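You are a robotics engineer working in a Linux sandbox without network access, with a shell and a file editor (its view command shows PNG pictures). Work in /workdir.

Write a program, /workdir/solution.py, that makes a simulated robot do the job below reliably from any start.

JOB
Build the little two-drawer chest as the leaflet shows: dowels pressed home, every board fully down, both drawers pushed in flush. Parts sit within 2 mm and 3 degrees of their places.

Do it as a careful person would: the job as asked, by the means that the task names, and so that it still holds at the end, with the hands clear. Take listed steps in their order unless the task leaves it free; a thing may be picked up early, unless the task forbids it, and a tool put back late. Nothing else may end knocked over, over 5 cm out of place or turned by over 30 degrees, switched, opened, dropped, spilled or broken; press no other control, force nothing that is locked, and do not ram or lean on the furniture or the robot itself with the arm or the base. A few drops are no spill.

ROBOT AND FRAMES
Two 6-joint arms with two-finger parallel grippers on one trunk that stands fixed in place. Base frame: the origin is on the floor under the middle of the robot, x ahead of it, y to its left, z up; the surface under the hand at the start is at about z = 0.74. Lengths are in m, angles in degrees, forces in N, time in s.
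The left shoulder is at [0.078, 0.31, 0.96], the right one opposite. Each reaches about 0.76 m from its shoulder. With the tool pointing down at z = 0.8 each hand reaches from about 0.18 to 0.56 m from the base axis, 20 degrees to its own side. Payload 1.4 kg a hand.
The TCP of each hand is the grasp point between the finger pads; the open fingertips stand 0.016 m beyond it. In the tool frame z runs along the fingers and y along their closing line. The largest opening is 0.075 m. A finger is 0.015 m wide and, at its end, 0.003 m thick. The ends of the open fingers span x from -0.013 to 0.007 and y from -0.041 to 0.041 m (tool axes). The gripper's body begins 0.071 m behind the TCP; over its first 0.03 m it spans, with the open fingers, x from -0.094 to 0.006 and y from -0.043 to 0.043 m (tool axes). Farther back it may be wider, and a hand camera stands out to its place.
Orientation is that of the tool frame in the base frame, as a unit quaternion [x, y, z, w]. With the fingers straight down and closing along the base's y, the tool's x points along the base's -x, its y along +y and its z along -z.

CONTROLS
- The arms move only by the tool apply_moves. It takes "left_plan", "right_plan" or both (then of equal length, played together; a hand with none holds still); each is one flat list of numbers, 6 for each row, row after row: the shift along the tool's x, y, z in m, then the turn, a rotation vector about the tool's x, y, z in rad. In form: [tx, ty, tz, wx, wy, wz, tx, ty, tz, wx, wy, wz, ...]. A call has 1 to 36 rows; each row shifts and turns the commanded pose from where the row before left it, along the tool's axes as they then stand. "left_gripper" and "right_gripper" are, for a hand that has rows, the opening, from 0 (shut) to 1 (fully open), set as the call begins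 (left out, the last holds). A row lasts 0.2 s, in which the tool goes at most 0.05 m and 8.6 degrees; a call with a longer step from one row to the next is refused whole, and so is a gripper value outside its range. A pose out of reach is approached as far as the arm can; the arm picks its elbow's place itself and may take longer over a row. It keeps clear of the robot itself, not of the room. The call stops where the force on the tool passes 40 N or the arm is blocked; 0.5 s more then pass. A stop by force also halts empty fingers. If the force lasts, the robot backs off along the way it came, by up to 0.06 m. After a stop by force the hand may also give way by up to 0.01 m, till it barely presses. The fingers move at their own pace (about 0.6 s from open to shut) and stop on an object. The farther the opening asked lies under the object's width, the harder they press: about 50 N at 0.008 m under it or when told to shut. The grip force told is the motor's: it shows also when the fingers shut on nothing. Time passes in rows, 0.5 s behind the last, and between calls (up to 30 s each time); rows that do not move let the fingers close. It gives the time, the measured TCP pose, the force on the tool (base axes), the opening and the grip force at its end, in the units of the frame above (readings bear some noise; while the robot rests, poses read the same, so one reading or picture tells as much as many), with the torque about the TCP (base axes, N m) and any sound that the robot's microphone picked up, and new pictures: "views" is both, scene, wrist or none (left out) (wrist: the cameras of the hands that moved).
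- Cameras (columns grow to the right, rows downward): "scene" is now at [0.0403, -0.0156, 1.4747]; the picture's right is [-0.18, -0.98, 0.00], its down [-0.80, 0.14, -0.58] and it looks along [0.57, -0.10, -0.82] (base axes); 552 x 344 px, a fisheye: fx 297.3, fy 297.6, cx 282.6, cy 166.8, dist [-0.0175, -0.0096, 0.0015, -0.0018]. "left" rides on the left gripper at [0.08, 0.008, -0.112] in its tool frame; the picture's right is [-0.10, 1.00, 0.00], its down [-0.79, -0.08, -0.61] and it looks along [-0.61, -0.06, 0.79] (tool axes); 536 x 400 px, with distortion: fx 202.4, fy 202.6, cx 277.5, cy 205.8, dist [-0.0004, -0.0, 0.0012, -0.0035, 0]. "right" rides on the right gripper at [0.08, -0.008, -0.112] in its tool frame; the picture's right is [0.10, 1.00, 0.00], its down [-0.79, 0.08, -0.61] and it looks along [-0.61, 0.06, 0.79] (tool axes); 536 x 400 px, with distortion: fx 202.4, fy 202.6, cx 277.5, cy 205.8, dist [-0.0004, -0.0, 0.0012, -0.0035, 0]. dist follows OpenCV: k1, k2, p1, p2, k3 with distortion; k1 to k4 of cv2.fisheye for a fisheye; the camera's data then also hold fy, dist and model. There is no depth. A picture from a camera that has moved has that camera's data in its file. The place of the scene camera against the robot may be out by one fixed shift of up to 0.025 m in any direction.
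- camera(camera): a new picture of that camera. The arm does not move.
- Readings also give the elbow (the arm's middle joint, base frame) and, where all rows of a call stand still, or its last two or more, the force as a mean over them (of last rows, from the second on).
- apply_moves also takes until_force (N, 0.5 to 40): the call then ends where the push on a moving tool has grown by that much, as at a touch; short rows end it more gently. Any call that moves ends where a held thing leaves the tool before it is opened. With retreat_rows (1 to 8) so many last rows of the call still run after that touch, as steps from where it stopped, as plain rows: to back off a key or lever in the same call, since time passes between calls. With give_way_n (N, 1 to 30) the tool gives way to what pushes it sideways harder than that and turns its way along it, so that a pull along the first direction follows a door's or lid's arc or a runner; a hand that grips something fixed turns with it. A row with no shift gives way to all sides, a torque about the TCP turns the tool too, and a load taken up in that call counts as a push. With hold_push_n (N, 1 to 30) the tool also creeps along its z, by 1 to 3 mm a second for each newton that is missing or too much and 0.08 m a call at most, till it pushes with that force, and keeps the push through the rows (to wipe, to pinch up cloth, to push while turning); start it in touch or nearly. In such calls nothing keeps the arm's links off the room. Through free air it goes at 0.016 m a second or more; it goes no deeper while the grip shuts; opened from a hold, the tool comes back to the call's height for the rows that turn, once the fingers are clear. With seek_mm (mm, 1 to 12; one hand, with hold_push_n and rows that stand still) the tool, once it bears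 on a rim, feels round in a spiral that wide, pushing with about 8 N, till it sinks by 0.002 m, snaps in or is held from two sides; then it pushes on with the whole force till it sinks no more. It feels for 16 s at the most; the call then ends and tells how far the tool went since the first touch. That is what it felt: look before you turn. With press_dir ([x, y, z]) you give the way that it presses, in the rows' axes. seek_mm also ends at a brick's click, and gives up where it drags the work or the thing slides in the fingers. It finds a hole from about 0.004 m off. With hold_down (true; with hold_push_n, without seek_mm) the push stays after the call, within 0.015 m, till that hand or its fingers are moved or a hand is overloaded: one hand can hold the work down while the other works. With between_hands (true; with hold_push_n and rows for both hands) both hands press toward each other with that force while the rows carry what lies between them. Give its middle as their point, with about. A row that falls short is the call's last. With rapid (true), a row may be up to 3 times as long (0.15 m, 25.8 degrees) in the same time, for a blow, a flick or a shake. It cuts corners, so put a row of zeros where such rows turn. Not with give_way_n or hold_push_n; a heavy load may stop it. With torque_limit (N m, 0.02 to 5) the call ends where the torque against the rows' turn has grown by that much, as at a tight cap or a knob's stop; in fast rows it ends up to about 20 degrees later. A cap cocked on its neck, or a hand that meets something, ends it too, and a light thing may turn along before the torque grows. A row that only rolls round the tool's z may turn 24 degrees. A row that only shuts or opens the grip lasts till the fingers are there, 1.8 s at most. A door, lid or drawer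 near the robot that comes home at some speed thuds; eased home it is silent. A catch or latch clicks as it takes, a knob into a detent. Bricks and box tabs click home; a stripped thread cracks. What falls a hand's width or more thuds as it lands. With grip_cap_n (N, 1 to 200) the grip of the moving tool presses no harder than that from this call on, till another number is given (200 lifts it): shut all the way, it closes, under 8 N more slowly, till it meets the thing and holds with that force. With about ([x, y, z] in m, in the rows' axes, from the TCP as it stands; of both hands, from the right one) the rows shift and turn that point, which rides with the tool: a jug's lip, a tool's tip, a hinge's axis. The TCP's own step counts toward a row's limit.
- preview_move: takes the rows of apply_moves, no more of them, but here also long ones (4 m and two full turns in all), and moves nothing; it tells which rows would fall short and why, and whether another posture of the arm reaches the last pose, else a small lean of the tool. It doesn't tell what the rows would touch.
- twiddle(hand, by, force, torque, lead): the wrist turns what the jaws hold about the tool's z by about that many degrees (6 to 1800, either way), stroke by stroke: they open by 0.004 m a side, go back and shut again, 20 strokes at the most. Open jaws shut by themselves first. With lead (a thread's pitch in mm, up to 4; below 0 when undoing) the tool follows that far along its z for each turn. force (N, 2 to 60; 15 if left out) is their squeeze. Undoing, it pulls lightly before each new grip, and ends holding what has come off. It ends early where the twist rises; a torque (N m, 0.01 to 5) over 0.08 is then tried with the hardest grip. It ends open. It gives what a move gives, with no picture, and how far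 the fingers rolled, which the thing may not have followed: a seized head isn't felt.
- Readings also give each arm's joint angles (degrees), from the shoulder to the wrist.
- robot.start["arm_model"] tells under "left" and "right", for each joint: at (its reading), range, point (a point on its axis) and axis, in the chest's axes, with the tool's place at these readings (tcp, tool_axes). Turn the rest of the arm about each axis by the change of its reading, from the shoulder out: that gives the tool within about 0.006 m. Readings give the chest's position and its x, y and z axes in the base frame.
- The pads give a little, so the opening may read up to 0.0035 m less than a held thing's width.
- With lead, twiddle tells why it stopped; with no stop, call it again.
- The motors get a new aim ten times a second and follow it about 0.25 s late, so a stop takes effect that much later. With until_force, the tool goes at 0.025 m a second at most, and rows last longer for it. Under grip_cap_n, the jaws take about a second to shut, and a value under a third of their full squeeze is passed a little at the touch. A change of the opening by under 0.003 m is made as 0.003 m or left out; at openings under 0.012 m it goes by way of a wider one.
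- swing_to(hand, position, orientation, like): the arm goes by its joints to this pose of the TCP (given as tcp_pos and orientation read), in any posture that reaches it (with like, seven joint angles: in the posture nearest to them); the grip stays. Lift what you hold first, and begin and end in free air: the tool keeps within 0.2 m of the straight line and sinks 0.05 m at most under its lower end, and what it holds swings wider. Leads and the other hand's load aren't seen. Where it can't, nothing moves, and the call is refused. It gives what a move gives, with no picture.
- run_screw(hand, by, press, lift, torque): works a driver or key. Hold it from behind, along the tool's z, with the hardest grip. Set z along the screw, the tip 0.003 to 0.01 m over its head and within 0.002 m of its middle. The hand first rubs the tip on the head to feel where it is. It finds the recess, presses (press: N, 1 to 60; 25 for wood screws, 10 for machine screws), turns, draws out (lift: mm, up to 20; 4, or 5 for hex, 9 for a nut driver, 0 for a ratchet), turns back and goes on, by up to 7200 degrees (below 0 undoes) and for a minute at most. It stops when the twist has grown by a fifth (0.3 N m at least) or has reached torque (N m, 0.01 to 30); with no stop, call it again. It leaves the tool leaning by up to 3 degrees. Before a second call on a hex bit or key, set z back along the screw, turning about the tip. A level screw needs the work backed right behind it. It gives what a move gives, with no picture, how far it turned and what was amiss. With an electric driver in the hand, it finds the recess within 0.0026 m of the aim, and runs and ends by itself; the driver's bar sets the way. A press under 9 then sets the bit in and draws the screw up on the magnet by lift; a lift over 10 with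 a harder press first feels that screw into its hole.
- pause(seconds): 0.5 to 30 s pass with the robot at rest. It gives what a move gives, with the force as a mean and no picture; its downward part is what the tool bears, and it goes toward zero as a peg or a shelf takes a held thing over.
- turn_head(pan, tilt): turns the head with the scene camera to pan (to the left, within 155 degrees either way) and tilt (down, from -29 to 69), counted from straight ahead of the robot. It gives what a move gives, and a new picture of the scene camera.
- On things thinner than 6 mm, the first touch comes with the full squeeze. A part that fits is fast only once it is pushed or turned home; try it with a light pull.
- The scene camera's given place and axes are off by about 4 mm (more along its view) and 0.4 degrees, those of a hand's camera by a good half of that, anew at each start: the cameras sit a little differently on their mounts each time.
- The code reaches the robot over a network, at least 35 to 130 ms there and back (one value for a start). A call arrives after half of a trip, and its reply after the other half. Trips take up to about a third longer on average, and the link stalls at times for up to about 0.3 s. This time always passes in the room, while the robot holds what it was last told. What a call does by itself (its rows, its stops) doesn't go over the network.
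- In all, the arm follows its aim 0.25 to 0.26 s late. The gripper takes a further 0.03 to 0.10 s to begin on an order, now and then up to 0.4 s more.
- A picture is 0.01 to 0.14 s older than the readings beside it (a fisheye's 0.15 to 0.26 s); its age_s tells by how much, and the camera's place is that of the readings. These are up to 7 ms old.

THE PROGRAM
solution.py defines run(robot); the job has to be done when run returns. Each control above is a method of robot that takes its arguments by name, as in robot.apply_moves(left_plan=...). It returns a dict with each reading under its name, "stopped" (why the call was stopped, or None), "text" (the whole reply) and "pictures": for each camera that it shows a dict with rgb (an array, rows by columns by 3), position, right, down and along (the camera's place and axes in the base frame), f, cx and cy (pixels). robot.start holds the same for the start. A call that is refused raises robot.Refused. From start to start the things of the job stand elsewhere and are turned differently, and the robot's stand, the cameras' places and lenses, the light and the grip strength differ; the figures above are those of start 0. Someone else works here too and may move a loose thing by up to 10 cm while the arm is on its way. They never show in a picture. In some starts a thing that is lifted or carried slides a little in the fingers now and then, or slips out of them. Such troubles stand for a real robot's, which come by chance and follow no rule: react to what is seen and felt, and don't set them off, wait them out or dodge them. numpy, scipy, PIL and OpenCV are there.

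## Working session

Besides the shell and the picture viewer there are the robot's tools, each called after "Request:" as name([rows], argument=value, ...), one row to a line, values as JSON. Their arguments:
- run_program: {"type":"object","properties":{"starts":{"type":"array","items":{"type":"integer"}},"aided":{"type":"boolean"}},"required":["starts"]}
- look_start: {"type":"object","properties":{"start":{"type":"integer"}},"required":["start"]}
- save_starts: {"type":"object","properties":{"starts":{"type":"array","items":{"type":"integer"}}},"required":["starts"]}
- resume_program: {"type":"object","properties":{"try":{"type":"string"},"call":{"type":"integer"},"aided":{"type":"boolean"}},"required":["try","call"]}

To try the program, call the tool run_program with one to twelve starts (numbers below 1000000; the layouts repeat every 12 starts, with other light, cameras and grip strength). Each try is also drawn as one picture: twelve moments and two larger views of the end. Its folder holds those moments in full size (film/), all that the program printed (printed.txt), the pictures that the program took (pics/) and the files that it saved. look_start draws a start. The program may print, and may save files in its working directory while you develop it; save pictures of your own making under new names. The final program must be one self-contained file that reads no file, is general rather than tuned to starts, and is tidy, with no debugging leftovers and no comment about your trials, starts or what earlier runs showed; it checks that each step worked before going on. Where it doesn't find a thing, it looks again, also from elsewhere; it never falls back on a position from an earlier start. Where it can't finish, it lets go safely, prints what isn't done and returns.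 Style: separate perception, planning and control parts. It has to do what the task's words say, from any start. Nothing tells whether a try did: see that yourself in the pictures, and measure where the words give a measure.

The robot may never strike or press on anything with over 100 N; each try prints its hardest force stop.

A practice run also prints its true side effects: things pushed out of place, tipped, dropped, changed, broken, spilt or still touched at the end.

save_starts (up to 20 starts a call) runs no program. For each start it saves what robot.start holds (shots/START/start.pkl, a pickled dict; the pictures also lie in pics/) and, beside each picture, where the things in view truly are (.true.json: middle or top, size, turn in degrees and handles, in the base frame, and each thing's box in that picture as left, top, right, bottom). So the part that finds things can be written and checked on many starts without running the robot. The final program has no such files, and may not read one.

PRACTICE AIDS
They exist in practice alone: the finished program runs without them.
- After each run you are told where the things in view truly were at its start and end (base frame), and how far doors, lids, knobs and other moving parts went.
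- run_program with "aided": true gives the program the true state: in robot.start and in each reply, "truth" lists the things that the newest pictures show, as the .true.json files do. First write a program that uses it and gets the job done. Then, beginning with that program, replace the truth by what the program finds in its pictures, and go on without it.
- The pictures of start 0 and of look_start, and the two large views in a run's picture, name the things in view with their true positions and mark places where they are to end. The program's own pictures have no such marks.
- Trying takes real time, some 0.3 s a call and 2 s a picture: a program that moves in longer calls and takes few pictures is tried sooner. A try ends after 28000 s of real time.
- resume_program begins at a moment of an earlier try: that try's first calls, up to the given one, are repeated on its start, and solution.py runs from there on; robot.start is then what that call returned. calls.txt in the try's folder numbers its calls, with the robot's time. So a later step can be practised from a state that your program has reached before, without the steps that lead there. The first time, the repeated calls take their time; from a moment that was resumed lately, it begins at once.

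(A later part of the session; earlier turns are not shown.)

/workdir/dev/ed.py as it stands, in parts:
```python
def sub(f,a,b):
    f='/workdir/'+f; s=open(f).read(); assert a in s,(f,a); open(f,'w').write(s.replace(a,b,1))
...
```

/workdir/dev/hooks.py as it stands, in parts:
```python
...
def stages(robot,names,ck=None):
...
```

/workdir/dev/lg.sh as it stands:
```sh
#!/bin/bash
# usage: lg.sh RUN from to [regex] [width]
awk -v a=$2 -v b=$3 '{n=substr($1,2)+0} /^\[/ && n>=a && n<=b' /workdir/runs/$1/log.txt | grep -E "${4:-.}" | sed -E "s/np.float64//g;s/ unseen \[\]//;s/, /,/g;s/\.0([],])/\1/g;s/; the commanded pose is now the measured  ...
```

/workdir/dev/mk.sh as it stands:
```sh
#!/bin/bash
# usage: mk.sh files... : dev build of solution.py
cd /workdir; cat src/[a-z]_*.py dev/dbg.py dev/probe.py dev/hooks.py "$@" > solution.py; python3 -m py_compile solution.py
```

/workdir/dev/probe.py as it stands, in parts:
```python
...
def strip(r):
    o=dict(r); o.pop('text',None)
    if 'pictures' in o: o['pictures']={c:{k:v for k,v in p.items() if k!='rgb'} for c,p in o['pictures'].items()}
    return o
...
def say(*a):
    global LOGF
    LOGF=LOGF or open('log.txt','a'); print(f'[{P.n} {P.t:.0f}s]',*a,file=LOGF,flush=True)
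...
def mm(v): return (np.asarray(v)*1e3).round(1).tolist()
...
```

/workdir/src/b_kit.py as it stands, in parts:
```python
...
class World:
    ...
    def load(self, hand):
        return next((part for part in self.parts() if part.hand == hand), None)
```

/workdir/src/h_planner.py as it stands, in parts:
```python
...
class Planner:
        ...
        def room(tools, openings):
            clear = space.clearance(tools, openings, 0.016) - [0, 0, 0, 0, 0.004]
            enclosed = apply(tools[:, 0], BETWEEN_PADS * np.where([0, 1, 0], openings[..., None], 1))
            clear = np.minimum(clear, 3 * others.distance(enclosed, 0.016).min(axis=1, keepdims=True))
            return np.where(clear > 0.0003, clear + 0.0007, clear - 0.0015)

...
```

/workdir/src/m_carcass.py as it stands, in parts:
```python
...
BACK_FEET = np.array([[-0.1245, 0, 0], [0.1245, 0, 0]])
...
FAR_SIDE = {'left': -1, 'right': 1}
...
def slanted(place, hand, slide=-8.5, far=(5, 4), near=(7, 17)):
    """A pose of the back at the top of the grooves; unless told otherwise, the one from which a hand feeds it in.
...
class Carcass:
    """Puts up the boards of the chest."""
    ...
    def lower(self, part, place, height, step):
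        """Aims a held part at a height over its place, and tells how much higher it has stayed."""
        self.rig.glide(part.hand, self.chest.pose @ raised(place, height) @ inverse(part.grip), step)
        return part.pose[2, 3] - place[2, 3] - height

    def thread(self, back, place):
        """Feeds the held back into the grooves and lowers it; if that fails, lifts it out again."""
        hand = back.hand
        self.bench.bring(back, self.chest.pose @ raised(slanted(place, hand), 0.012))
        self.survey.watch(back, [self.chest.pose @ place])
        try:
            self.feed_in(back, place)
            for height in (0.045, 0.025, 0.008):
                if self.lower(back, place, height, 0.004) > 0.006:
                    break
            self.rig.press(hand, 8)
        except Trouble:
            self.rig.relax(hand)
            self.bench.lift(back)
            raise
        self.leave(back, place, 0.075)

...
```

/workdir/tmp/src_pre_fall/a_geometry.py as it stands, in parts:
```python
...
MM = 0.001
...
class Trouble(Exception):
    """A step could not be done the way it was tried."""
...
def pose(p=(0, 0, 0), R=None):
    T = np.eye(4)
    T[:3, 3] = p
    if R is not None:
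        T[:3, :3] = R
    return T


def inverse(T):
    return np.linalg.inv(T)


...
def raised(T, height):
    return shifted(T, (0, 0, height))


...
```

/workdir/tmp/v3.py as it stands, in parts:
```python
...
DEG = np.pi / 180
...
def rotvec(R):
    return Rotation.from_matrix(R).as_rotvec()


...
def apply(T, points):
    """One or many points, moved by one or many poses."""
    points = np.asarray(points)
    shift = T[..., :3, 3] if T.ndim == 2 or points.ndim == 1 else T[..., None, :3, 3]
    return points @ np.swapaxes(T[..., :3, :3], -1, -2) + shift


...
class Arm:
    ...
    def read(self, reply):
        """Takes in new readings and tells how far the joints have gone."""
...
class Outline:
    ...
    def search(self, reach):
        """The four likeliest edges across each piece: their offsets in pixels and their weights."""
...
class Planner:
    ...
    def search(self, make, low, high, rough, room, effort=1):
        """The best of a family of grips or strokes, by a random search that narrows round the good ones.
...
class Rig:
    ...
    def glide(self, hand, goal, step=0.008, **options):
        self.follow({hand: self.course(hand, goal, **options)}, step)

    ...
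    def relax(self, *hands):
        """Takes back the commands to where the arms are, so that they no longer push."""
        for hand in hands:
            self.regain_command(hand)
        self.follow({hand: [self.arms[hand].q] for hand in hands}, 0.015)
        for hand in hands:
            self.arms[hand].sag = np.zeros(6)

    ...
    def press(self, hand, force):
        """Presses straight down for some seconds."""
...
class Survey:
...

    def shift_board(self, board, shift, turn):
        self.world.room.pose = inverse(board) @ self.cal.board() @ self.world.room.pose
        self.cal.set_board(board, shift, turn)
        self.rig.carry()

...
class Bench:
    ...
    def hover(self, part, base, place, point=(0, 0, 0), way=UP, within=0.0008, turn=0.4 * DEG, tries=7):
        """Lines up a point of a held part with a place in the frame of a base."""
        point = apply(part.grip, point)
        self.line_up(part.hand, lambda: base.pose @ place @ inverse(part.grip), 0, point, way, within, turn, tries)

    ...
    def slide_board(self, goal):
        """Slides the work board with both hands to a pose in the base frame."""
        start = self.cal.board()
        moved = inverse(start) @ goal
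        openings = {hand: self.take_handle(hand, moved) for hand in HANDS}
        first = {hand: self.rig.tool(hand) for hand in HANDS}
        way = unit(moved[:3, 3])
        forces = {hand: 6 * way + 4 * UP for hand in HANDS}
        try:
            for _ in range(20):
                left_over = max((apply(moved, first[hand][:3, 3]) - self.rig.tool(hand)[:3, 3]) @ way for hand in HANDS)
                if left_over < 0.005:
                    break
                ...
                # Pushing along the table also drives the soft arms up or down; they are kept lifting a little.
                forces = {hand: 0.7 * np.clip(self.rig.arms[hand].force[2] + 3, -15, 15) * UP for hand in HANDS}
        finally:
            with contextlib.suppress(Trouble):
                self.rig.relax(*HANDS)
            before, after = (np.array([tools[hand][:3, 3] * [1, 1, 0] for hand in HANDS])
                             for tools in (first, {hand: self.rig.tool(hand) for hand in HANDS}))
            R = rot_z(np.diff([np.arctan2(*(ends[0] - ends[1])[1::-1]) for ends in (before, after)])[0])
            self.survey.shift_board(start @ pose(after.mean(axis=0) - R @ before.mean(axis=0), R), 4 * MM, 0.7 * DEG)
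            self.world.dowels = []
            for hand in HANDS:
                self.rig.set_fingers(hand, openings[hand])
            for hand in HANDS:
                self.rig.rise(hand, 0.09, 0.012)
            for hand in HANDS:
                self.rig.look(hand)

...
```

```bash
cd /workdir; grep -n "room" src/b_kit.py src/f_search.py src/e_calibration.py src/h_planner.py | head -30; sed -n 1,97p src/e_calibration.py; cat > /tmp/g2.py <<'E'
__name__='x'; exec(open('/tmp/k1.py').read())
import glob
for r in sorted(glob.glob('/workdir/runs/051_*'))+['/workdir/runs/047_start203']:
    r=r.split('/')[-1]
    try: job=load(r+'/set_dowels')
    except Exception as e: print(r,e); continue
    T=job.world.room.pose; print(r,mm(T[:3,3]),(rotvec(T[:3,:3])/DEG).round(2),mm(apply(T,[0.15,-0.08,0])))
E
python3 /tmp/g2.py
```

```text
src/b_kit.py:15:    boxes that only take up room.  The play is the covariance of the ways in which it can shift.
src/b_kit.py:144:def make_room():
src/b_kit.py:146:    return Part('room', [(-215, 600, -900, 900, -60, TABLE, GREY)], edges=False, bulk=[
src/b_kit.py:161:        self.room, self.board, self.chest = make_room(), make_board(), Chest()
src/h_planner.py:4:# Planning: room to move, routes, grasps, meetings of the hands, and views
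src/h_planner.py:37:    """A score for the room to be off: 0 if ample, less if tight, falling fast once there is none."""
src/h_planner.py:43:    room, stretch = joint_room(q), np.maximum(55 - q[..., 2] / DEG, 0)
src/h_planner.py:44:    return np.where(room > 0, 3 * np.sqrt(np.clip(room / (12 * DEG), 0, 1)) - 3 - 0.03 * stretch, -np.inf)
src/h_planner.py:86:        """The room, the robot's trunk, and all that stands on the table."""
src/h_planner.py:87:        return [part for part in [self.world.room, self.trunk(), *self.world.parts()] if not part.hand and part not in ignore]
src/h_planner.py:90:        """The room that a hand has now, with its load, among the things and the other hand."""
src/h_planner.py:101:        """The least room between the arms while one goes through some joint angles, and the other stays or does so too."""
src/h_planner.py:103:        return min(elbow_room(one, another) for one in (skeleton(q, hand) for q in joints) for another in others)
src/h_planner.py:106:        """The room between the arms with one hand at a pose and the other at each of some."""
src/h_planner.py:120:        return tools[-1, np.argmax(clear + 0.01 * ways[:, 2] + np.minimum(joint_room(self.cal.joints(hand, tools[-1])), 0))]
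src/h_planner.py:129:        room = joint_room(self.cal.joints(hand, tools))
src/h_planner.py:130:        return tools[np.argmax(room >= min(DEG, room.max()))]
src/h_planner.py:140:        return joints[np.argmax(joint_room(joints) > min(0, joint_room(q)))]
src/h_planner.py:262:        rooms = [joint_room(self.cal.joints(hand, tools))
src/h_planner.py:265:        free = [i for i in np.argsort(-np.min(rooms, axis=0))[:300] if min(room[i] for room in rooms) > 0
src/h_planner.py:292:    def search(self, make, low, high, rough, room, effort=1):
src/h_planner.py:295:        Their poses are scored roughly at first, and the hopeful ones by the room that they leave, too.
src/h_planner.py:304:                leeways = np.minimum(room(tools[hopeful], openings[hopeful, None]).min(axis=1), tolerances[hopeful])
src/h_planner.py:332:        def room(tools, openings):
src/h_planner.py:340:                                 lambda tools: self.ease(hand, tools[:, [0, -1]]).sum(axis=1), room, 3)
src/h_planner.py:353:            rooms = np.max(6 * around.distance(pins, 0.028) / 0.028 * (trunk.distance(pins, 0.1) > 0.06), axis=1)
src/h_planner.py:356:            gains = np.where(np.minimum.accumulate(free), rooms - lengths / 0.05, -4)
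src/h_planner.py:386:            rooms = beside.distance(middle + np.outer(NUDGE * strokes, way) + [[0.004 * UP], [0.028 * UP]], 0.03, 20).min(axis=0)
src/h_planner.py:387:            gains = (rooms - rooms[0]) / NUDGE
src/h_planner.py:409:        raise Trouble('there is no room to lay the dowel down')


class Calibration:
    """Learns from the pictures where the hands truly are for given joint readings.

    A Kalman filter holds the board's pose in the base frame and, for each arm, a shift and a
    tilt of its base, joint offsets, sag, play, the camera's seat and a slowly changing rest.
    """

    BOARD = 4
    ARM = 35
    REST = np.r_[[0.15 * DEG] * 6, [0.4 * MM] * 3]
    PRIOR = np.r_[[12 * MM] * 3, [0.4 * DEG] * 2, np.array([1, 2, 2, 3, 2.5, 3.5]) * DEG, [0.7 * DEG] * 3,
                  [0.06 * DEG] * 6, [1.5 * MM] * 3, [0.2 * DEG] * 3, REST]
    PLAY = np.array([-0.03, -0.09, 0, -0.05, -0.1, -0.13]) * DEG
    NOISE = spread(0.15, 0.15, 0.15, 0.05, 0.05, 0.05)

    def __init__(self, seats):
        self.seat = seats
        self.fingers = {hand: inverse(seats[hand]) for hand in HANDS}
        self.state = np.zeros(self.BOARD + 2 * self.ARM)
        self.cov = np.diag(np.square(np.r_[np.zeros(self.BOARD), self.PRIOR, self.PRIOR]))

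    def span(self, hand):
        first = self.BOARD + self.ARM * HANDS.index(hand)
        return slice(first, first + self.ARM)

    def board(self, state=None):
        """The board's pose in the base frame."""
        state = self.state if state is None else state
        return pose(state[:3], rot_z(state[3]))

    def set_board(self, T, shift, turn):
        self.state[:self.BOARD] = *T[:3, 3], heading(T)
        self.doubt_board(shift, turn, lift=shift / 2)

    def doubt_board(self, shift, turn, lift=0.0):
        self.cov[:self.BOARD, :self.BOARD] += np.diag(np.square([shift, shift, lift, turn]))

    def terms(self, hand, state):
        """Board frame from the arm's own frame, and the camera's seat on the tool."""
        a = state[self.span(hand)]
        base = pose(SHOULDER[hand] + a[:3] + a[32:], rot_about([a[3], a[4], 0])) @ pose(-SHOULDER[hand])
        return inverse(self.board(state)) @ base, self.seat[hand] @ step_pose(a[20:26])

    def offsets(self, hand, q, sense, state):
        a = state[self.span(hand)]
        upper, fore, tool = np.sin([q[..., 1], q[..., 1] + q[..., 2] - FOREARM_BEND, q[..., 1:4].sum(axis=-1)])
        sag = np.stack([0 * upper, a[11] * (upper + fore), a[12] * fore, a[13] * tool, 0 * upper, 0 * upper], axis=-1)
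        return a[5:11] + sag + (self.PLAY + a[14:20]) * sense + a[26:32]

    def camera(self, hand, q, sense, state=None):
        state = self.state if state is None else state
        frame, seat = self.terms(hand, state)
        true = q + self.offsets(hand, q, sense, state)
        return frame @ (forward(true, hand) if true.ndim == 1 else np.array([forward(t, hand) for t in true])) @ seat

    def tool(self, hand, q, sense=0.0):
        """True pose of the fingers in the board frame, at one or many sets of readings."""
        return self.camera(hand, q, sense) @ self.fingers[hand]

    def joints(self, hand, tools, sense=0.0):
        """The readings at which the fingers are at one or many poses of the board frame."""
        frame, seat = self.terms(hand, self.state)
        true = backward(inverse(frame) @ tools @ inverse(seat @ self.fingers[hand]), hand)
        return true - self.offsets(hand, true - self.state[self.span(hand)][5:11], sense, self.state)

    def travelled(self, hand, angle):
        """The unexplained rest of the error fades and is renewed as the joints travel."""
        rest = np.arange(len(self.state))[self.span(hand)][26:]
        keep = np.exp(-0.04 - angle / (25 * DEG))
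        self.state[rest] *= keep
        self.cov[rest] *= keep
        self.cov[:, rest] *= keep
        self.cov[rest, rest] += (1 - keep ** 2) * self.REST ** 2

    def expect(self, hand, q, sense):
        """The camera's pose, its covariance, and how it depends on the state."""
        T = self.camera(hand, q, sense)
        H = np.zeros((6, len(self.state)))
        back = inverse(T)
        for i in np.r_[:self.BOARD, self.span(hand)]:
            state = self.state.copy()
            state[i] += 1e-6
            D = back @ self.camera(hand, q, sense, state)
            H[:, i] = np.array([D[0, 3], D[1, 3], D[2, 3], D[2, 1], D[0, 2], D[1, 0]]) / 1e-6
        return T, H @ self.cov @ H.T + self.NOISE, H

    def learn(self, hand, q, sense, picture):
        """Takes in a camera pose that was fitted with the expected one as its prior."""
        T, S, H = self.expect(hand, q, sense)
        gain = self.cov @ H.T @ np.linalg.inv(S)
        self.state += gain @ step_between(T, picture.pose)
        self.state += gain @ step_between(self.camera(hand, q, sense), picture.pose) * (np.trace(S[3:, 3:]) > DEG ** 2)
        values, vectors = np.linalg.eigh(S - picture.cov)
        self.cov -= gain @ (vectors * np.maximum(values, 0)) @ vectors.T @ gain.T
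        self.cov = (self.cov + self.cov.T) / 2
051_start229 [91.4, -0.5, 1.3] [0.   0.   0.44] [242.0, -79.3, 1.3]
051_start230 [97.2, -0.3, 0.1] [0.   0.   0.19] [247.4, -79.8, 0.1]
051_start231 [102.7, -0.7, 1.1] [ 0.   0.  -0.1] [252.6, -80.9, 1.1]
051_start232 [85.6, -0.4, 0.4] [0.   0.   0.26] [236.0, -79.8, 0.4]
051_start233 [104.4, 3.2, 0.9] [0.   0.   0.25] [254.8, -76.1, 0.9]
051_start234 [88.7, 2.6, 0.4] [ 0.    0.   -0.22] [238.4, -78.0, 0.4]
051_start235 [77.0, -0.8, 1.0] [0.   0.   0.85] [228.2, -78.6, 1.0]
051_start236 [110.2, 0.7, 0.4] [ 0.    0.   -0.07] [260.1, -79.4, 0.4]
051_start237 [81.5, -0.6, -0.2] [ 0.    0.   -0.31] [231.1, -81.4, -0.2]
051_start238 [77.2, -0.1, 1.7] [ 0.    0.   -0.17] [227.0, -80.6, 1.7]
051_start239 [Errno 2] No such file or directory: '/workdir/runs/051_start239/set_dowels.ck'
051_start240 [114.2, -2.6, 1.0] [ 0.    0.   -0.53] [263.4, -84.0, 1.0]
047_start203 [133.6, -0.5, 3.2] [0.   0.   0.07] [283.7, -80.3, 3.2]
```

```bash
cd /workdir; cat > /tmp/e1.py <<'E'
exec(open('/workdir/dev/ed.py').read())
sub(K,"""        start = self.cal.board()
        moved = inverse(start) @ goal
""","""        moved = inverse(self.cal.board()) @ goal
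""")
sub(K,"self.survey.shift_board(start @ pose(after.mean(axis=0) - R @ before.mean(axis=0), R), 4 * MM, 0.7 * DEG)",
      "self.survey.shift_board(self.cal.board() @ pose(after.mean(axis=0) - R @ before.mean(axis=0), R), 4 * MM, 0.7 * DEG)")
sub(J,"""    def shift_board(self, board, shift, turn):
""","""    def shift_board(self, board, shift, turn):
        \"\"\"Notes that the work board has slid over the table to a new pose.\"\"\"
        board = raised(board, (self.cal.board() - board)[2, 3])
""")
sub(M,"""                    break
            self.rig.press(hand, 8)""","""                    raise Trouble('the back does not slide down its grooves')
            self.rig.press(hand, 8)""")
E
python3 /tmp/e1.py; awk 'length>130' src/*.py; grep -n "def raised" -A4 src/a_geometry.py; cat dev/y6.py; cat runs/051_start235/calls.txt | sed -n '850,872p' | cut -c1-100; ls runs/051_start235; grep -n "def load" -B3 -A16 dev/probe.py; grep -n "def keep" -A10 dev/probe.py
```

```text
92:def raised(T, height):
93-    return shifted(T, (0, 0, height))
94-
95-
96-def blend(A, B, share):
_mount=Carcass.mount
def mount(s,part,place,pegs):
    if not hasattr(part,'spoilt'):
        part.spoilt=1; a=np.random.default_rng(P.n).uniform(0,6.28); off=0.003*rot_z(a)[:,0]; say('== spoil',mm(off))
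        s.bench.bring(part,s.chest.pose@raised(place,pegs+0.02)); s.bench.hover(part,s.chest,raised(shifted(place,off),pegs+0.0025))
        s.lower(part,shifted(place,1.7*off),pegs-0.008,0.002); s.rig.relax(part.hand); s.rig.rise(part.hand,0.012)
        say('== tilts',[min(t['tilt'],180-t['tilt']) for t in P.truth if t['name']=='fluted dowel'])
    return _mount(s,part,place,pegs)
Carcass.mount=mount
import os
def run(robot):
    t=robot.start['t']; ck=min(('034_start122','034_start124','034_start117','034_start119'),key=lambda r:abs(pickle.load(open(f'/workdir/runs/{r}/log.pkl','rb'))[pickle_n(r)][2]['t']-t))
    stages(robot,['stand_uprights','fit_back','put_top_on'],ck=ck+'/set_dowels')
def pickle_n(r): return int([l for l in open(f'/workdir/runs/{r}/log.txt') if 'checkpoint set_dowels' in l][0][1:].split()[0])
850 1677.9 s apply_moves
851 1678.8 s apply_moves
852 1680.5 s apply_moves
853 1681.4 s apply_moves
854 1683.5 s apply_moves
855 1685.4 s apply_moves
856 1690.8 s apply_moves
857 1692.1 s apply_moves
858 1693.9 s apply_moves
859 1695.9 s apply_moves
860 1699.6 s apply_moves
861 1701.4 s apply_moves
862 1705.9 s apply_moves
863 1708.1 s apply_moves
864 1709.3 s apply_moves
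865 1711.8 s apply_moves
866 1712.6 s apply_moves
867 1714.8 s apply_moves
868 1717.3 s apply_moves
869 1721.9 s apply_moves
870 1722.8 s swing_to
871 1723.8 s apply_moves
872 1724.8 s apply_moves
calls.txt
film
film.png
log.pkl
log.txt
ov
pics
printed.txt
set_dowels.ck
solution.py
stand_uprights.ck
29-    def persistent_load(s,i): return P
30-def keep(job,name):
31-    register(); f=open(name+'.ck','wb'); Pk(f).dump((job,P.n)); f.close(); say('checkpoint',name)
32:def load(name):
33-    register(); job,P.n=Un(open('/workdir/runs/'+name+'.ck','rb')).load(); return job
34-def mm(v): return (np.asarray(v)*1e3).round(1).tolist()
35-def true_board():
36-    tb=[t for t in P.truth if 'work board' in t['name']]
37-    if tb: P.B=pose([tb[0]['centre'][0],tb[0]['centre'][1],0.749],rot_z((tb[0]['yaw']+90)*DEG))
38-    return P.__dict__.get('B')
39-def true_of(part):
40-    B=true_board(); key=part.name.split()[-1].replace('chest','plinth'); ts=[t for t in P.truth if key in t['name']]
41-    if B is None or not ts: return None,
42-    cs=[apply(inverse(B),t['centre']) for t in ts]; i=int(np.argmin([np.linalg.norm(c-part.pose[:3,3]) for c in cs]))
43-    return mm(cs[i]),float(round(ts[i]['yaw']-heading(B)/DEG+90,1)),ts[i]['tilt']
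44-def wrap(cls,name,after=None,before=None):
45-    f=getattr(cls,name)
46-    def g(self,*a,**k):
47-        if before: before(self,*a,**k)
48-        r=f(self,*a,**k)
30:def keep(job,name):
31-    register(); f=open(name+'.ck','wb'); Pk(f).dump((job,P.n)); f.close(); say('checkpoint',name)
32-def load(name):
33-    register(); job,P.n=Un(open('/workdir/runs/'+name+'.ck','rb')).load(); return job
34-def mm(v): return (np.asarray(v)*1e3).round(1).tolist()
35-def true_board():
36-    tb=[t for t in P.truth if 'work board' in t['name']]
37-    if tb: P.B=pose([tb[0]['centre'][0],tb[0]['centre'][1],0.749],rot_z((tb[0]['yaw']+90)*DEG))
38-    return P.__dict__.get('B')
39-def true_of(part):
40-    B=true_board(); key=part.name.split()[-1].replace('chest','plinth'); ts=[t for t in P.truth if key in t['name']]
```

```bash
cd /workdir; cat runs/051_start235/printed.txt | cut -c1-400 | head; dev/lg.sh 051_start235 800 900 '.' 170 | head -90
```

```text
Trying again: the left fingers have missed their hold
Trying again: no loose dowel can be taken
set_dowels 711 1413; stand_uprights 838 1649; Trying again: the back does not show on the chest
Trying again: no hand can bring the back to its place
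Trying again: no hand can bring the back to its place
Trying again: no hand can bring the back to its place
Trying again: no hand can bring the back to its place
Trying again: no hand can bring the back to its place
FAILED fit_back k(back)
    ~~~~~~~~~~~~~~^^^^^^
801 settle l [-1,0.7,-0.9]
802 look l [(237,270),(128,153)] ('held',(69,63),[9.6,0.5,78.1],[-0.24,-0.01,-0.97])
802 hover right side ([-1.2,-127.4,38],[0,0.3,0.2]) ([86,-126,80],1,0) q [-35,41,74,50,-8,-36]
803 lower right side 14.0 stays -0.3 ([0.5,-128,30.6],[-0,-0.1,0.2]) [0,0,0]
804 lower right side 10.5 stays -0.8 ([0.6,-127.7,26.6],[0.1,-0.1,0.2]) [0,0,1]
805 press l (12,) None [-3,2,12] [80.7,-127.6,78.5] [([86.6,-127.4,15.9],[0.1,-0.2,0.3])]
808 fingers l 26.3 26.4 tip [80.6,-127.9,79.5]
810 look l [(227,255),(132,155)]
810 vantage l right side 0.7 [41.2,18.9,202.6]
810 vantage r right side 0.8 [123.3,-215.1,259.4]
813 look l [(179,193)]
813 == misfit right side 0.3 ([0.6,-128,17.1],[0,0.1,0]) ([87,-127,59],1,0) chest ([85.2,0.4,0.2],[0.1,-0.1,0.2]) ([86,1,8],1,0)
813 == join right side ([0.6,-128,17.1],[0,0.1,0]) ([87,-127,59],1,0) ([85.2,0.4,0.2],[0.1,-0.1,0.2]) ([86,1,8],1,0)
813 == take left side ([0.3,279.7,0.4],[-0,-0.2,-0]) ([-2,279,42],0,0) left -0.2 [-9.3,0,70.7] [ 0.21  0.   -0.98]
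815 look l [(204,217)]
816 settle l [-1,0,-0.7]
817 look l [(200,213)]
818 settle l [-0.2,-0.1,-0.5]
819 look l [(180,192)]
820 fingers l 0.0 14.6 tip [-6.2,279.9,55.1]
822 look l [(210,227)] ('held',(40,36),[5.6,0.5,71.5],[-0.22,-0.01,-0.98])
824 look l [(197,210)] ('held',(39,35),[5.3,0.2,71.3],[-0.21,-0,-0.98])
824 vantage r left side inf False
825 look l [(199,210)] ('held',(39,35),[5.3,0.1,71.4],[-0.21,0,-0.98])
827 settle l [-0.1,-0.3,-0.1]
828 look l [(195,202)] ('held',(40,37),[5.3,0.5,71.4],[-0.21,-0,-0.98])
828 hover left side ([-0.5,127.7,37.9],[0.2,0.1,0.2]) ([83,128,81],1,0) q [-1,24,102,38,-1,-3]
829 lower left side 14.0 stays -0.3 ([-0.5,128,30.2],[0,0.2,0.2]) [0,0,0]
830 lower left side 10.5 stays -0.3 ([-0.3,127.8,26.8],[0,0.1,0.2]) [0,0,0]
831 press l (12,) None [-2,0,12] [78,127.4,69.9] [([84.6,127.7,14.6],[0.1,0,0.3])]
834 fingers l 26.6 26.4 tip [78.1,127.2,70.7]
836 look l [(186,191)]
836 vantage l left side 0.7 [153.5,167.4,226.5]
836 vantage r left side 0.8 [41.4,-51.1,193.6]
838 look l [(221,235)]
838 == misfit left side -0.2 ([-0.1,126.7,16.7],[-0.2,0.1,-0.1]) ([84,128,59],1,0) chest ([85.5,0,0.2],[0.1,-0.2,0.2]) ([86,1,8],1,0)
838 == join left side ([-0.1,126.7,16.7],[-0.2,0.1,-0.1]) ([84,128,59],1,0) ([85.5,0,0.2],[0.1,-0.2,0.2]) ([86,1,8],1,0)
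838 checkpoint stand_uprights
838 next_stop [350,169.9] False [(-0.0),(-0.6)]
838 == take back ([0,323.4,-0.1],[0.1,0.1,-0.2]) ([-2,322,37],90,0) left -1.6 [28.3,0,70.7] [-0.21  0.   -0.98]
840 look l [(125,148)]
841 settle l [0.3,0.6,-0.4]
842 look l [(134,153)]
843 settle l [-0.5,0.3,-0.8]
844 look l [(110,135)]
845 fingers l 0.0 2.2 tip [24.5,323.5,53.1]
847 look l [(138,146)] ('held',(32,29),[12.6,0.1,73.1],[0.21,0,-0.98])
849 look l [(166,175)] ('held',(31,27),[13.5,-0.1,72.8],[0.2,0,-0.98])
849 vantage r back 0.9 [83.2,-208.5,158.2]
851 look l [(166,175),(211,229)] ('held',(68,63),[13.1,-0.1,72.1],[0.21,0,-0.98])
852 settle l [0,0.3,-2.1]
853 look l [(167,179),(216,232)] ('held',(70,62),[13.2,-0.1,72],[0.21,0,-0.98])
853 hover back ([62.7,8.7,100],[2.8,-2.3,89.5]) ([148,8,136],180,3) q [-4,41,64,71,8,-96]
854 glide back [[5.4,-115.5,-9.8],[6.9,133.2,3.6]] [4,-1,0]
855 glide back [[4.3,-122.1,-9.3],[6.1,126.6,2.3]] [3,0,-1]
856 glide back [[-3.3,-122.8,-7.2],[4.9,125.8,5.3]] [2,0,-1]
858 glide back [[-1.3,-124,-9.2],[5.6,124.5,5.2]] [0,1,0]
859 glide back [[-0.9,-124.9,-13.2],[4.2,123.7,0.1]] [2,-1,2]
860 glide back [[0.6,-125.5,-13.8],[1.7,123.2,-1.7]] [3,0,3]
861 glide back [[0.9,-126.4,-12.6],[0.8,122.4,-3.9]] [-4,0,6]
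862 glide back [[-1.2,-126.1,-12.7],[-7.6,122.6,-1.7]] [-2,0,-2]
863 glide back [[0.4,-124.7,-15.6],[-4.8,124,-4.8]] [1,-2,7]
865 glide back [[0.6,-125.2,-11.8],[-3.3,123.8,-12.8]] [0,-1,6]
865 lower back 60.0 stays 3.0 ([55.7,-0.7,79.7],[0.3,0.7,90.9]) [0,-1,6]
866 look l [(153,178),(178,221)] ('held',(63,34),[10.2,-0.2,71.4],[0.23,0.01,-0.97])
867 glide back [[-0.6,-128.8,-23.9],[-1.9,120.2,-29]] [-2,-2,7]
867 lower back 45.0 stays 3.9 ([55.7,-4.3,65.5],[-0.6,1.2,90.3]) [-2,-2,7]
868 glide back [[-4.1,-135.5,-23.9],[-2.5,112.9,-40.8]] [-4,6,26]
868 lower back 25.0 stays 18.0 ([53.7,-11.3,59.7],[-3.1,3.1,89.6]) [-4,6,26]
869 press l (8,) None [-1,2,8] [142,19.6,108.1] [([142.4,-5.4,57.7],[-2.5,1.3,89.5])]
872 fingers l 14.2 14.3 tip [142.1,19.6,108.7]
874 look l [(158,180),(173,210)]
874 vantage l back 0.8 [15,-16.2,213.2]
874 vantage r back 1.1 [-12.4,2,248.1]
877 look l [(69,135)] unseen [('work board',(14,6)),('back',(41,4))]
877 vantage l back 0.9 [-53.3,34.9,190.6]
877 vantage r back 1.1 [24.7,-142.7,191]
879 look l [(162,209)] unseen [('back',(32,2))]
879 vantage l back 0.9 [-78.5,-1,171.5]
879 vantage r back 0.9 [-42.6,-18.1,208.9]
882 look r [(107,174)] unseen [('back',(31,2))]
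882 TROUBLE the back does not show on the chest
882 == recover 
884 == relocate ['back']
887 look l [(93,133)] unseen [('back',(40,3))]
887 == recognise back left False ([0,323.2,-0.1],[0.2,0.1,-0.1]) ([143,5,86],181,16)
889 look l [(144,193)] unseen [('back',(30,6))]
889 == recognise back left False ([142.3,0.8,58.7],[0.7,-1.5,89.6]) ([143,5,86],181,16)
891 == scene [0.4,-2.3]
891 == recognise back None True ([114.7,8.8,59],[19.5,12.2,80.8]) ([143,5,86],181,16)
```

```bash
cd /workdir; cat > dev/y10.py <<'E'
_feed=Carcass.feed_in
def feed(s,back,place):
    if hasattr(back,'spoilt'): return _feed(s,back,place)
    back.spoilt=1; say('== spoil')
    hand, side = back.hand, FAR_SIDE[back.hand]
    near, far = sorted(BACK_FEET, key=lambda foot: side * apply(place, foot)[1])
    def sweep(offsets, foot, force=(0, 0, 0), step=0.003):
        s.rig.glide(hand, s.chest.pose @ slanted(place, hand, *offsets) @ inverse(back.grip), step, force=s.chest.pose[:3, :3] @ force, point=apply(back.grip, foot))
        return side * apply(inverse(s.chest.pose), back.pose[:3, 3])[1]
    s.bench.hover(back, s.chest, slanted(place, hand), far, within=0.001)
    sweep((-8.5, (5, -9), (7, 4)), far); sweep((-3, (5, -9), (7, 4)), far, (0, side * 0.7, 0))
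    any(sweep((slide, (-2, -9), (7, 4)), far, (-1, 0, 0), 0.001) > -0.0022 for slide in (-2, -2, -2))
    s.rig.relax(hand)
    sweep((0.5, (0, -10), (-6, 4)), near); sweep((0.5, (0, -15), (-6, -5)), near)
    s.rig.relax(hand); s.lower(back, place, 0.06, 0.003)
Carcass.feed_in=feed
def run(robot): stages(robot,['fit_back','put_top_on'],ck='051_start235/stand_uprights')
E
dev/mk.sh dev/y10.py
```

```text
(no output)
```

Request:
resume_program(try="051_start235", call=838, aided=true)

```text
start 235: the program ran to its end; ended at 1911 s after 127 calls; force stops 0; side effects: dc back is still touched; picture: runs/052_start235/film.png
truly, at the start (base frame, m): chest plinth middle [0.571, 0.168, 0.757], turned -89.0 degrees; chest side middle [0.482, 0.446, 0.791], turned -89.0 degrees; chest partition middle [0.477, 0.352, 0.791], turned -89.0 degrees; chest side middle [0.483, 0.399, 0.791], turned -89.0 degrees; hardboard back middle [0.482, 0.489, 0.786], turned 1.0 degrees; chest top middle [0.386, 0.166, 0.794], turned -89.0 degrees; trinket drawer middle [0.404, -0.114, 0.785], turned -89.0 degrees; trinket drawer middle [0.607, -0.119, 0.785], turned -146.0 degrees; fluted dowel middle [0.395, -0.045, 0.753], turned 62.0 degrees; fluted dowel middle [0.483, 0.054, 0.753], turned 76.0 degrees; fluted dowel middle [0.436, 0.008, 0.753], turned -91.0 degrees; fluted dowel middle [0.678, 0.117, 0.744], turned 14.0 degrees; fluted dowel middle [0.416, -0.034, 0.753], turned 76.0 degrees; blue work board middle [0.486, 0.167, 0.757], turned -89.0 degrees; folded teal t-shirt middle [0.51, -0.383, 0.771], turned -89.0 degrees; folded teal t-shirt middle [0.518, -0.378, 0.75], turned -91.0 degrees
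truly, at the end (base frame, m): chest plinth middle [0.453, 0.168, 0.757], turned -89.0 degrees; chest side middle [0.451, 0.296, 0.808], turned -89.0 degrees; chest partition middle [0.446, 0.168, 0.808], turned -90.0 degrees; chest side middle [0.455, 0.04, 0.808], turned -90.0 degrees; hardboard back middle [0.495, 0.228, 0.943], turned 92.0 degrees; chest top middle [0.269, 0.194, 0.794], turned -90.0 degrees; trinket drawer middle [0.241, -0.159, 0.785], turned -89.0 degrees; trinket drawer middle [0.488, -0.119, 0.785], turned -146.0 degrees; blue work board middle [0.367, 0.167, 0.757], turned -90.0 degrees; folded teal t-shirt middle [0.51, -0.383, 0.771], turned -89.0 degrees; folded teal t-shirt middle [0.518, -0.378, 0.75], turned -91.0 degrees; chest leaflet middle [0.841, 0.059, 0.873], turned -84.0 degrees; purple t-shirt middle [0.529, 0.658, 0.773], its own corners (two of the hem, then the upper outer ends) [[0.551, 0.601, 0.741], [0.504, 0.651, 0.741], [0.539, 0.763, 0.744], [0.565, 0.686, 0.741]], the middle of its top edge [0.559, 0.67, 0.802], 18% lying open
Trying again: the back does not slide down its grooves
Trying again: the back does not slide down its grooves
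Trying again: the back has not found its grooves
Trying again: the back does not slide down its grooves
Trying again: the back sits badly in the fingers
Trying again: the back sits badly in the fingers
FAILED fit_back ~~~~~~~~~~^^^^^^^^^^^^^^^^^^^^^^^^^^^^
  File "solution.py", line 2593, in bring
    raise Trouble(f'the {part.name} sits badly in the fingers')
<run_path>.Trouble: the back sits badly in the fingers

calls 965 t 1911.0 cpu 8
```

```bash
cd /workdir; dev/lg.sh 052_start235 838 970 '.' 170 | grep -v settle | head -150
```

```text
838 next_stop [350,169.9] False [(-0.0),(-0.6)]
838 == take back ([0,323.4,-0.1],[0.1,0.1,-0.2]) ([-2,322,37],90,0) left -1.6 [28.3,0,70.7] [-0.21  0.   -0.98]
840 look l [(127,149)]
842 look l [(136,153)]
844 look l [(105,131)] unseen [('back',(44,20))]
845 fingers l 0.0 2.2 tip [25.2,323.4,54.4]
847 look l [(142,146)] ('held',(32,30),[13.6,0.1,74.4],[0.2,0,-0.98])
849 look l [(168,176)] ('held',(31,27),[14.2,-0.2,74.1],[0.2,0,-0.98])
849 vantage r back 0.9 [83.2,-208.6,158.2]
851 look l [(166,175),(211,223)] ('held',(66,62),[13.2,-0.1,72.5],[0.21,0,-0.98])
851 == spoil
859 look l [(164,179),(208,227)] ('held',(71,61),[13.2,-0.1,72.5],[0.21,0,-0.98])
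862 look l [(168,177),(212,229)] ('held',(68,63),[13.3,-0.1,72.3],[0.21,0,-0.98])
862 hover back ([62.6,8.1,104.2],[2.2,-2.2,89.7]) ([148,8,141],181,3) q [-4,40,65,72,8,-96]
863 glide back [[5,-116.2,-10.1],[6.7,132.5,2.5]] [5,-1,4]
864 glide back [[6.1,-122,-7.3],[8.7,126.7,5.1]] [-5,0,0]
865 glide back [[-1.9,-122.1,-8.1],[7.3,126.4,4.4]] [5,0,1]
867 glide back [[0.1,-123.1,-10.5],[-3.3,125.5,3.8]] [5,1,-1]
868 glide back [[1.3,-125.2,-14.9],[-3.8,123.5,-4.2]] [4,0,6]
870 glide back [[-0.2,-125,-12.6],[-2.2,124,-11.5]] [-4,-1,5]
870 lower back 60.0 stays 3.3 ([55.8,-0.5,80],[0.4,-0,90.5]) [-4,-1,5]
871 glide back [[-0.2,-129.2,-23.3],[-1.4,119.7,-29.8]] [-2,-3,5]
871 lower back 45.0 stays 3.8 ([56.2,-4.7,65.4],[-0.9,1.4,90.3]) [-2,-3,5]
872 glide back [[-3.2,-135.1,-23.8],[-2.6,113.3,-40.7]] [-4,4,27]
872 lower back 25.0 stays 18.0 ([54.1,-10.9,59.7],[-2.7,3.4,89.8]) [-4,4,27]
872 TROUBLE the back does not slide down its grooves
875 == recover 
880 look l [(153,167)] ('held',(22,13),[8.5,0.8,73.9],[0.27,0,-0.96])
880 vantage r back 1.0 [-21.7,-169.9,175.6]
882 look l [(138,154),(156,184)] ('held',(62,31),[6.6,0.5,73.4],[0.3,0.01,-0.95])
888 look l [(133,154),(150,181)] unseen [('back',(55,19))] ('held',(55,19),[6.6,0.5,73.4],[0.3,0.01,-0.95])
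888 hover back ([63,9.1,101.4],[2.3,-2.4,89.7]) ([149,20,127],182,23) q [-2,39,68,68,14,-95]
889 glide back [[8,-114.3,-8.7],[8.5,134.3,5.3]] [0,0,1]
890 glide back [[4.1,-121.9,-10.6],[6,126.8,1.5]] [1,1,-1]
891 glide back [[-7.6,-122.1,-9],[3,126.4,3.9]] [3,0,-1]
893 glide back [[-0.7,-123.9,-11.4],[5.1,124.7,2.7]] [-1,2,-2]
894 glide back [[-0.4,-126.2,-13.2],[4,122.4,-0.5]] [4,1,1]
895 glide back [[-0.8,-125.9,-15.7],[-3.8,122.8,-3.3]] [6,0,0]
896 glide back [[-1.3,-124.8,-15.8],[-2.7,124,-4.8]] [-4,0,-1]
898 glide back [[-0.8,-121.2,-19.2],[-0.2,127.8,-17]] [-2,-1,0]
898 lower back 60.0 stays -2.8 ([56.5,3.3,73.9],[0.4,-0.4,89.9]) [-2,-1,0]
899   stray back (49,23) [0.2,5,1.7] 2.5
899 look l [(147,160),(160,177)] ('held',(55,36),[2.9,0.6,69.5],[0.26,0.01,-0.96])
900 glide back [[-1.1,-127.3,-19.7],[-1.5,121.6,-27.1]] [-3,6,7]
900 lower back 45.0 stays 7.0 ([55.7,-2.9,68.6],[-1.3,1.4,90.1]) [-3,6,7]
900 TROUBLE the back does not slide down its grooves
903 == recover 
908 look l [(149,167)] unseen [('back',(20,8))] ('held',(20,8),[2.9,0.6,69.5],[0.26,0.01,-0.96])
908 vantage r back 1.1 [-33.6,-173.1,209]
910 look l [(154,170),(137,158)] unseen [('back',(43,14))] ('held',(43,14),[2.9,0.6,69.5],[0.26,0.01,-0.96])
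914 look l [(156,176),(139,168)] unseen [('back',(53,17))] ('held',(53,17),[2.9,0.6,69.5],[0.26,0.01,-0.96])
914 hover back ([62.1,8.2,102.5],[2.5,-2.1,89.6]) ([148,12,125],182,24) q [-4,40,67,70,12,-97]
915 glide back [[4.6,-116.2,-9.2],[6.3,132.5,3.4]] [0,-1,0]
916 glide back [[4.2,-121.8,-9.3],[7.8,126.9,3.1]] [3,0,0]
917 glide back [[-7.3,-122.7,-7.4],[2.8,125.8,5.3]] [-4,0,-2]
919 glide back [[-2.4,-124.2,-10.4],[4.7,124.3,4.1]] [-3,1,-2]
920 glide back [[-1.8,-125.4,-13.8],[3.4,123.2,-0.8]] [4,0,0]
921 glide back [[-1.9,-126.1,-15.4],[-2.5,122.6,-3.6]] [6,0,0]
922 glide back [[-0.9,-125.9,-16.1],[-2.2,122.9,-5.9]] [-2,-1,0]
924 glide back [[-1.9,-122.5,-18.8],[-0.4,126.5,-17]] [1,0,0]
924 lower back 60.0 stays -2.5 ([55.8,2,74.1],[0.6,-0,89.7]) [1,0,0]
925   stray back (30,11) [0.2,17.4,-13.1] 20.8
925 look l [(178,186),(134,137)] ('held',(26,22),[-15.9,-0.4,77.1],[0.59,0.01,-0.81])
925 TROUBLE the back has not found its grooves
928 == recover 
933   stray back (20,9) [2.1,-66,-40.7] 1.5
933 look l [(211,224)] ('held',(29,21),[17.6,-2.5,145.6],[0.58,-0.01,-0.81])
933 vantage r back 0.8 [-32.6,-206.2,158.8]
935 look l [(193,208),(175,206)] ('held',(60,33),[21.7,-2.5,148.8],[0.53,-0.01,-0.85])
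942 look l [(189,193),(176,198)] ('held',(44,32),[21.9,-2.5,149.1],[0.52,-0.01,-0.85])
942 hover back ([62.9,9.3,103.1],[2.3,-2.5,89.5]) ([145,74,185],180,7) q [11,43,55,83,27,-79]
943 glide back [[5.3,-115.8,-7.7],[7.9,132.9,5.2]] [6,2,1]
944 glide back [[3.5,-121.8,-9],[5.9,126.9,3.9]] [5,3,1]
945 glide back [[-9.3,-123.9,-5.7],[1.8,124.5,5.9]] [-4,-1,-1]
947 glide back [[0.1,-124.6,-12],[5.3,123.9,2]] [4,1,0]
948 glide back [[0.3,-126.1,-13.9],[4.8,122.6,-1.3]] [6,1,-1]
949 glide back [[-3.6,-125.9,-14.8],[-7.2,122.8,-2.5]] [6,1,0]
950 glide back [[2.7,-121.5,-18.8],[2.1,127.1,-5.9]] [0,-1,1]
952 glide back [[1.1,-121.1,-20.6],[0.9,127.8,-17.4]] [-4,-1,0]
952 lower back 60.0 stays -3.6 ([58,3.4,73],[0.6,-0.5,90]) [-4,-1,0]
953 look l [(185,194),(167,192)] ('held',(42,27),[20.4,-2.5,148.5],[0.53,-0.01,-0.85])
954 glide back [[-1.8,-123,-33.2],[-1.7,126,-32.6]] [1,1,0]
954 lower back 45.0 stays -2.5 ([55.3,1.5,59.1],[0.5,0.3,90]) [1,1,0]
955 glide back [[-2,-136.3,-30.3],[-3.4,112.3,-43.8]] [-1,2,5]
955 lower back 25.0 stays 13.4 ([54.3,-12,55],[-2.1,2.8,90.3]) [-1,2,5]
955 TROUBLE the back does not slide down its grooves
958 == recover 
961 TROUBLE the back sits badly in the fingers
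961 == recover 
963 == set_down back ([0,323,-0.1],[0.2,0.1,-0.1])
963 TROUBLE the back sits badly in the fingers
963 == recover 
965 == set_down back ([0,323,-0.1],[0.2,0.1,-0.1])
965 TROUBLE the back sits badly in the fingers
965 Traceback (most recent call last):
```

```bash
cd /workdir; grep -n "check_hold\|\.watch(" src/*.py; cat > /tmp/g3.py <<'E'
import re,glob,collections,numpy as np
S=collections.defaultdict(list); strays=[]
for f in sorted(glob.glob('/workdir/runs/04[267]_*/log.txt')+glob.glob('/workdir/runs/051_*/log.txt')):
    name='dowel'; prev=''
    for l in open(f):
        m=re.search(r'== take (\w+( side)?)',l)
        if m: name=m.group(1).split()[-1]
        if '== pick' in l: name='dowel'
        m=re.search(r"look \w+ \[(.*?)\].*'held', \((\d+), (\d+)\)",l)
        if m and int(m.group(2))>=14:
            two=m.group(1).count('(')>1
            S[name,two].append(int(m.group(3))/int(m.group(2)))
            if 'stray' in prev and name in prev: strays.append((f.split('/')[-2],prev.strip()[:100],l.strip()[-70:]))
        prev=l
for k,v in sorted(S.items()): v=np.array(v); print(k,len(v),(v<0.68).sum(),(v<0.6).sum(),(v<0.5).sum(),np.percentile(v,[1,5,50]).round(2))
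for s in strays: print(s)
E
python3 /tmp/g3.py
```

```text
src/k_board.py:33:    def check_hold(self, part, doubt=IN_HAND):
src/k_board.py:62:        self.check_hold(part)
src/k_board.py:89:        self.check_hold(part)
src/k_board.py:103:        self.check_hold(part)
src/l_dowels.py:172:            self.check_hold(dowel)
src/l_dowels.py:184:    def check_hold(self, dowel):
src/l_dowels.py:185:        return self.bench.check_hold(dowel, DOWEL_IN_HAND)
src/l_dowels.py:212:        self.check_hold(dowel)
src/l_dowels.py:247:        self.survey.watch(dowel, [choice.tool @ dowel.grip])
src/l_dowels.py:249:            self.check_hold(dowel)
src/m_carcass.py:58:        self.bench.check_hold(part, spread(3, 3, 3, 5, 5, 5))
src/m_carcass.py:144:        self.survey.watch(back, [self.chest.pose @ place])
src/m_carcass.py:183:        self.bench.check_hold(back)
src/m_carcass.py:200:        self.survey.watch(part, [self.chest.pose @ place])
src/m_carcass.py:211:            self.bench.check_hold(part)
src/n_drawers.py:82:        self.survey.watch(drawer, chest.pose @ way[[0, -1]])
('back', False) 113 2 0 0 [0.66 0.73 0.96]
('back', True) 220 1 1 0 [0.75 0.81 0.94]
('dowel', False) 694 44 26 13 [0.41 0.64 0.93]
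('dowel', True) 2208 201 106 39 [0.37 0.6  0.88]
('drawer', False) 493 71 16 2 [0.55 0.62 0.77]
('drawer', True) 160 68 17 2 [0.5  0.57 0.69]
('partition', False) 102 0 0 0 [0.85 0.87 0.93]
('partition', True) 115 0 0 0 [0.88 0.89 0.94]
('side', False) 252 4 2 2 [0.67 0.8  0.92]
('side', True) 175 0 0 0 [0.84 0.87 0.93]
('top', False) 182 0 0 0 [0.88 0.9  0.97]
('top', True) 126 0 0 0 [0.87 0.92 0.96]
('042_start166', '[638 1306s]   stray left side (43, 16) [-3.1, 1.6, -19.5] 1.7', "unseen [] ('held', (34, 34), [12.2, 1.4, 89.9], [-0.23, -0.02, -0.97])")
('042_start166', '[873 1817s]   stray drawer (116, 71) [-0.4, 0.8, -5.8] 0.1', " unseen [] ('held', (115, 102), [-1.5, 3.8, 78.2], [0.02, 0.01, -1.0])")
('042_start169', '[958 1890s]   stray drawer (115, 36) [-1.1, -0.6, -6.6] 0.5', "unseen [] ('held', (109, 87), [12.6, -4.4, 77.2], [-0.2, -0.0, -0.98])")
('046_start187', '[804 1525s]   stray back (48, 31) [-0.6, 0.8, -3.4] 2.6', "unseen [] ('held', (48, 45), [-3.5, -1.4, 77.1], [-0.38, 0.02, -0.92])")
('046_start194', '[1196 2506s]   stray drawer (100, 46) [-0.9, 0.6, -2.9] 1.5', "unseen [] ('held', (100, 78), [10.9, 4.6, 73.2], [-0.19, -0.0, -0.98])")
('046_start195', '[785 1482s]   stray drawer (111, 52) [-1.0, 0.2, -7.1] 0.8', "] unseen [] ('held', (106, 81), [-0.9, 3.7, 77.3], [0.02, 0.01, -1.0])")
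('047_start198', '[957 1795s]   stray drawer (118, 78) [0.0, -1.3, 4.3] 0.9', "nseen [] ('held', (121, 109), [10.7, 3.6, 58.6], [-0.19, 0.01, -0.98])")
('047_start201', '[706 1301s]   stray left side (86, 40) [1.0, 0.9, -15.6] 7.5', ")] unseen [] ('held', (85, 79), [8.5, 0.2, 87.4], [-0.08, -0.0, -1.0])")
('047_start205', '[1019 1917s]   stray drawer (118, 64) [-0.4, 1.3, -4.6] 0.4', ")] unseen [] ('held', (112, 98), [1.2, 3.8, 75.2], [-0.0, 0.01, -1.0])")
('051_start230', '[1015 2038s]   stray drawer (81, 51) [-0.3, -1.1, -5.5] 1.9', "seen [] ('held', (84, 74), [-45.0, -52.6, 78.3], [-0.24, -0.0, -0.97])")
```

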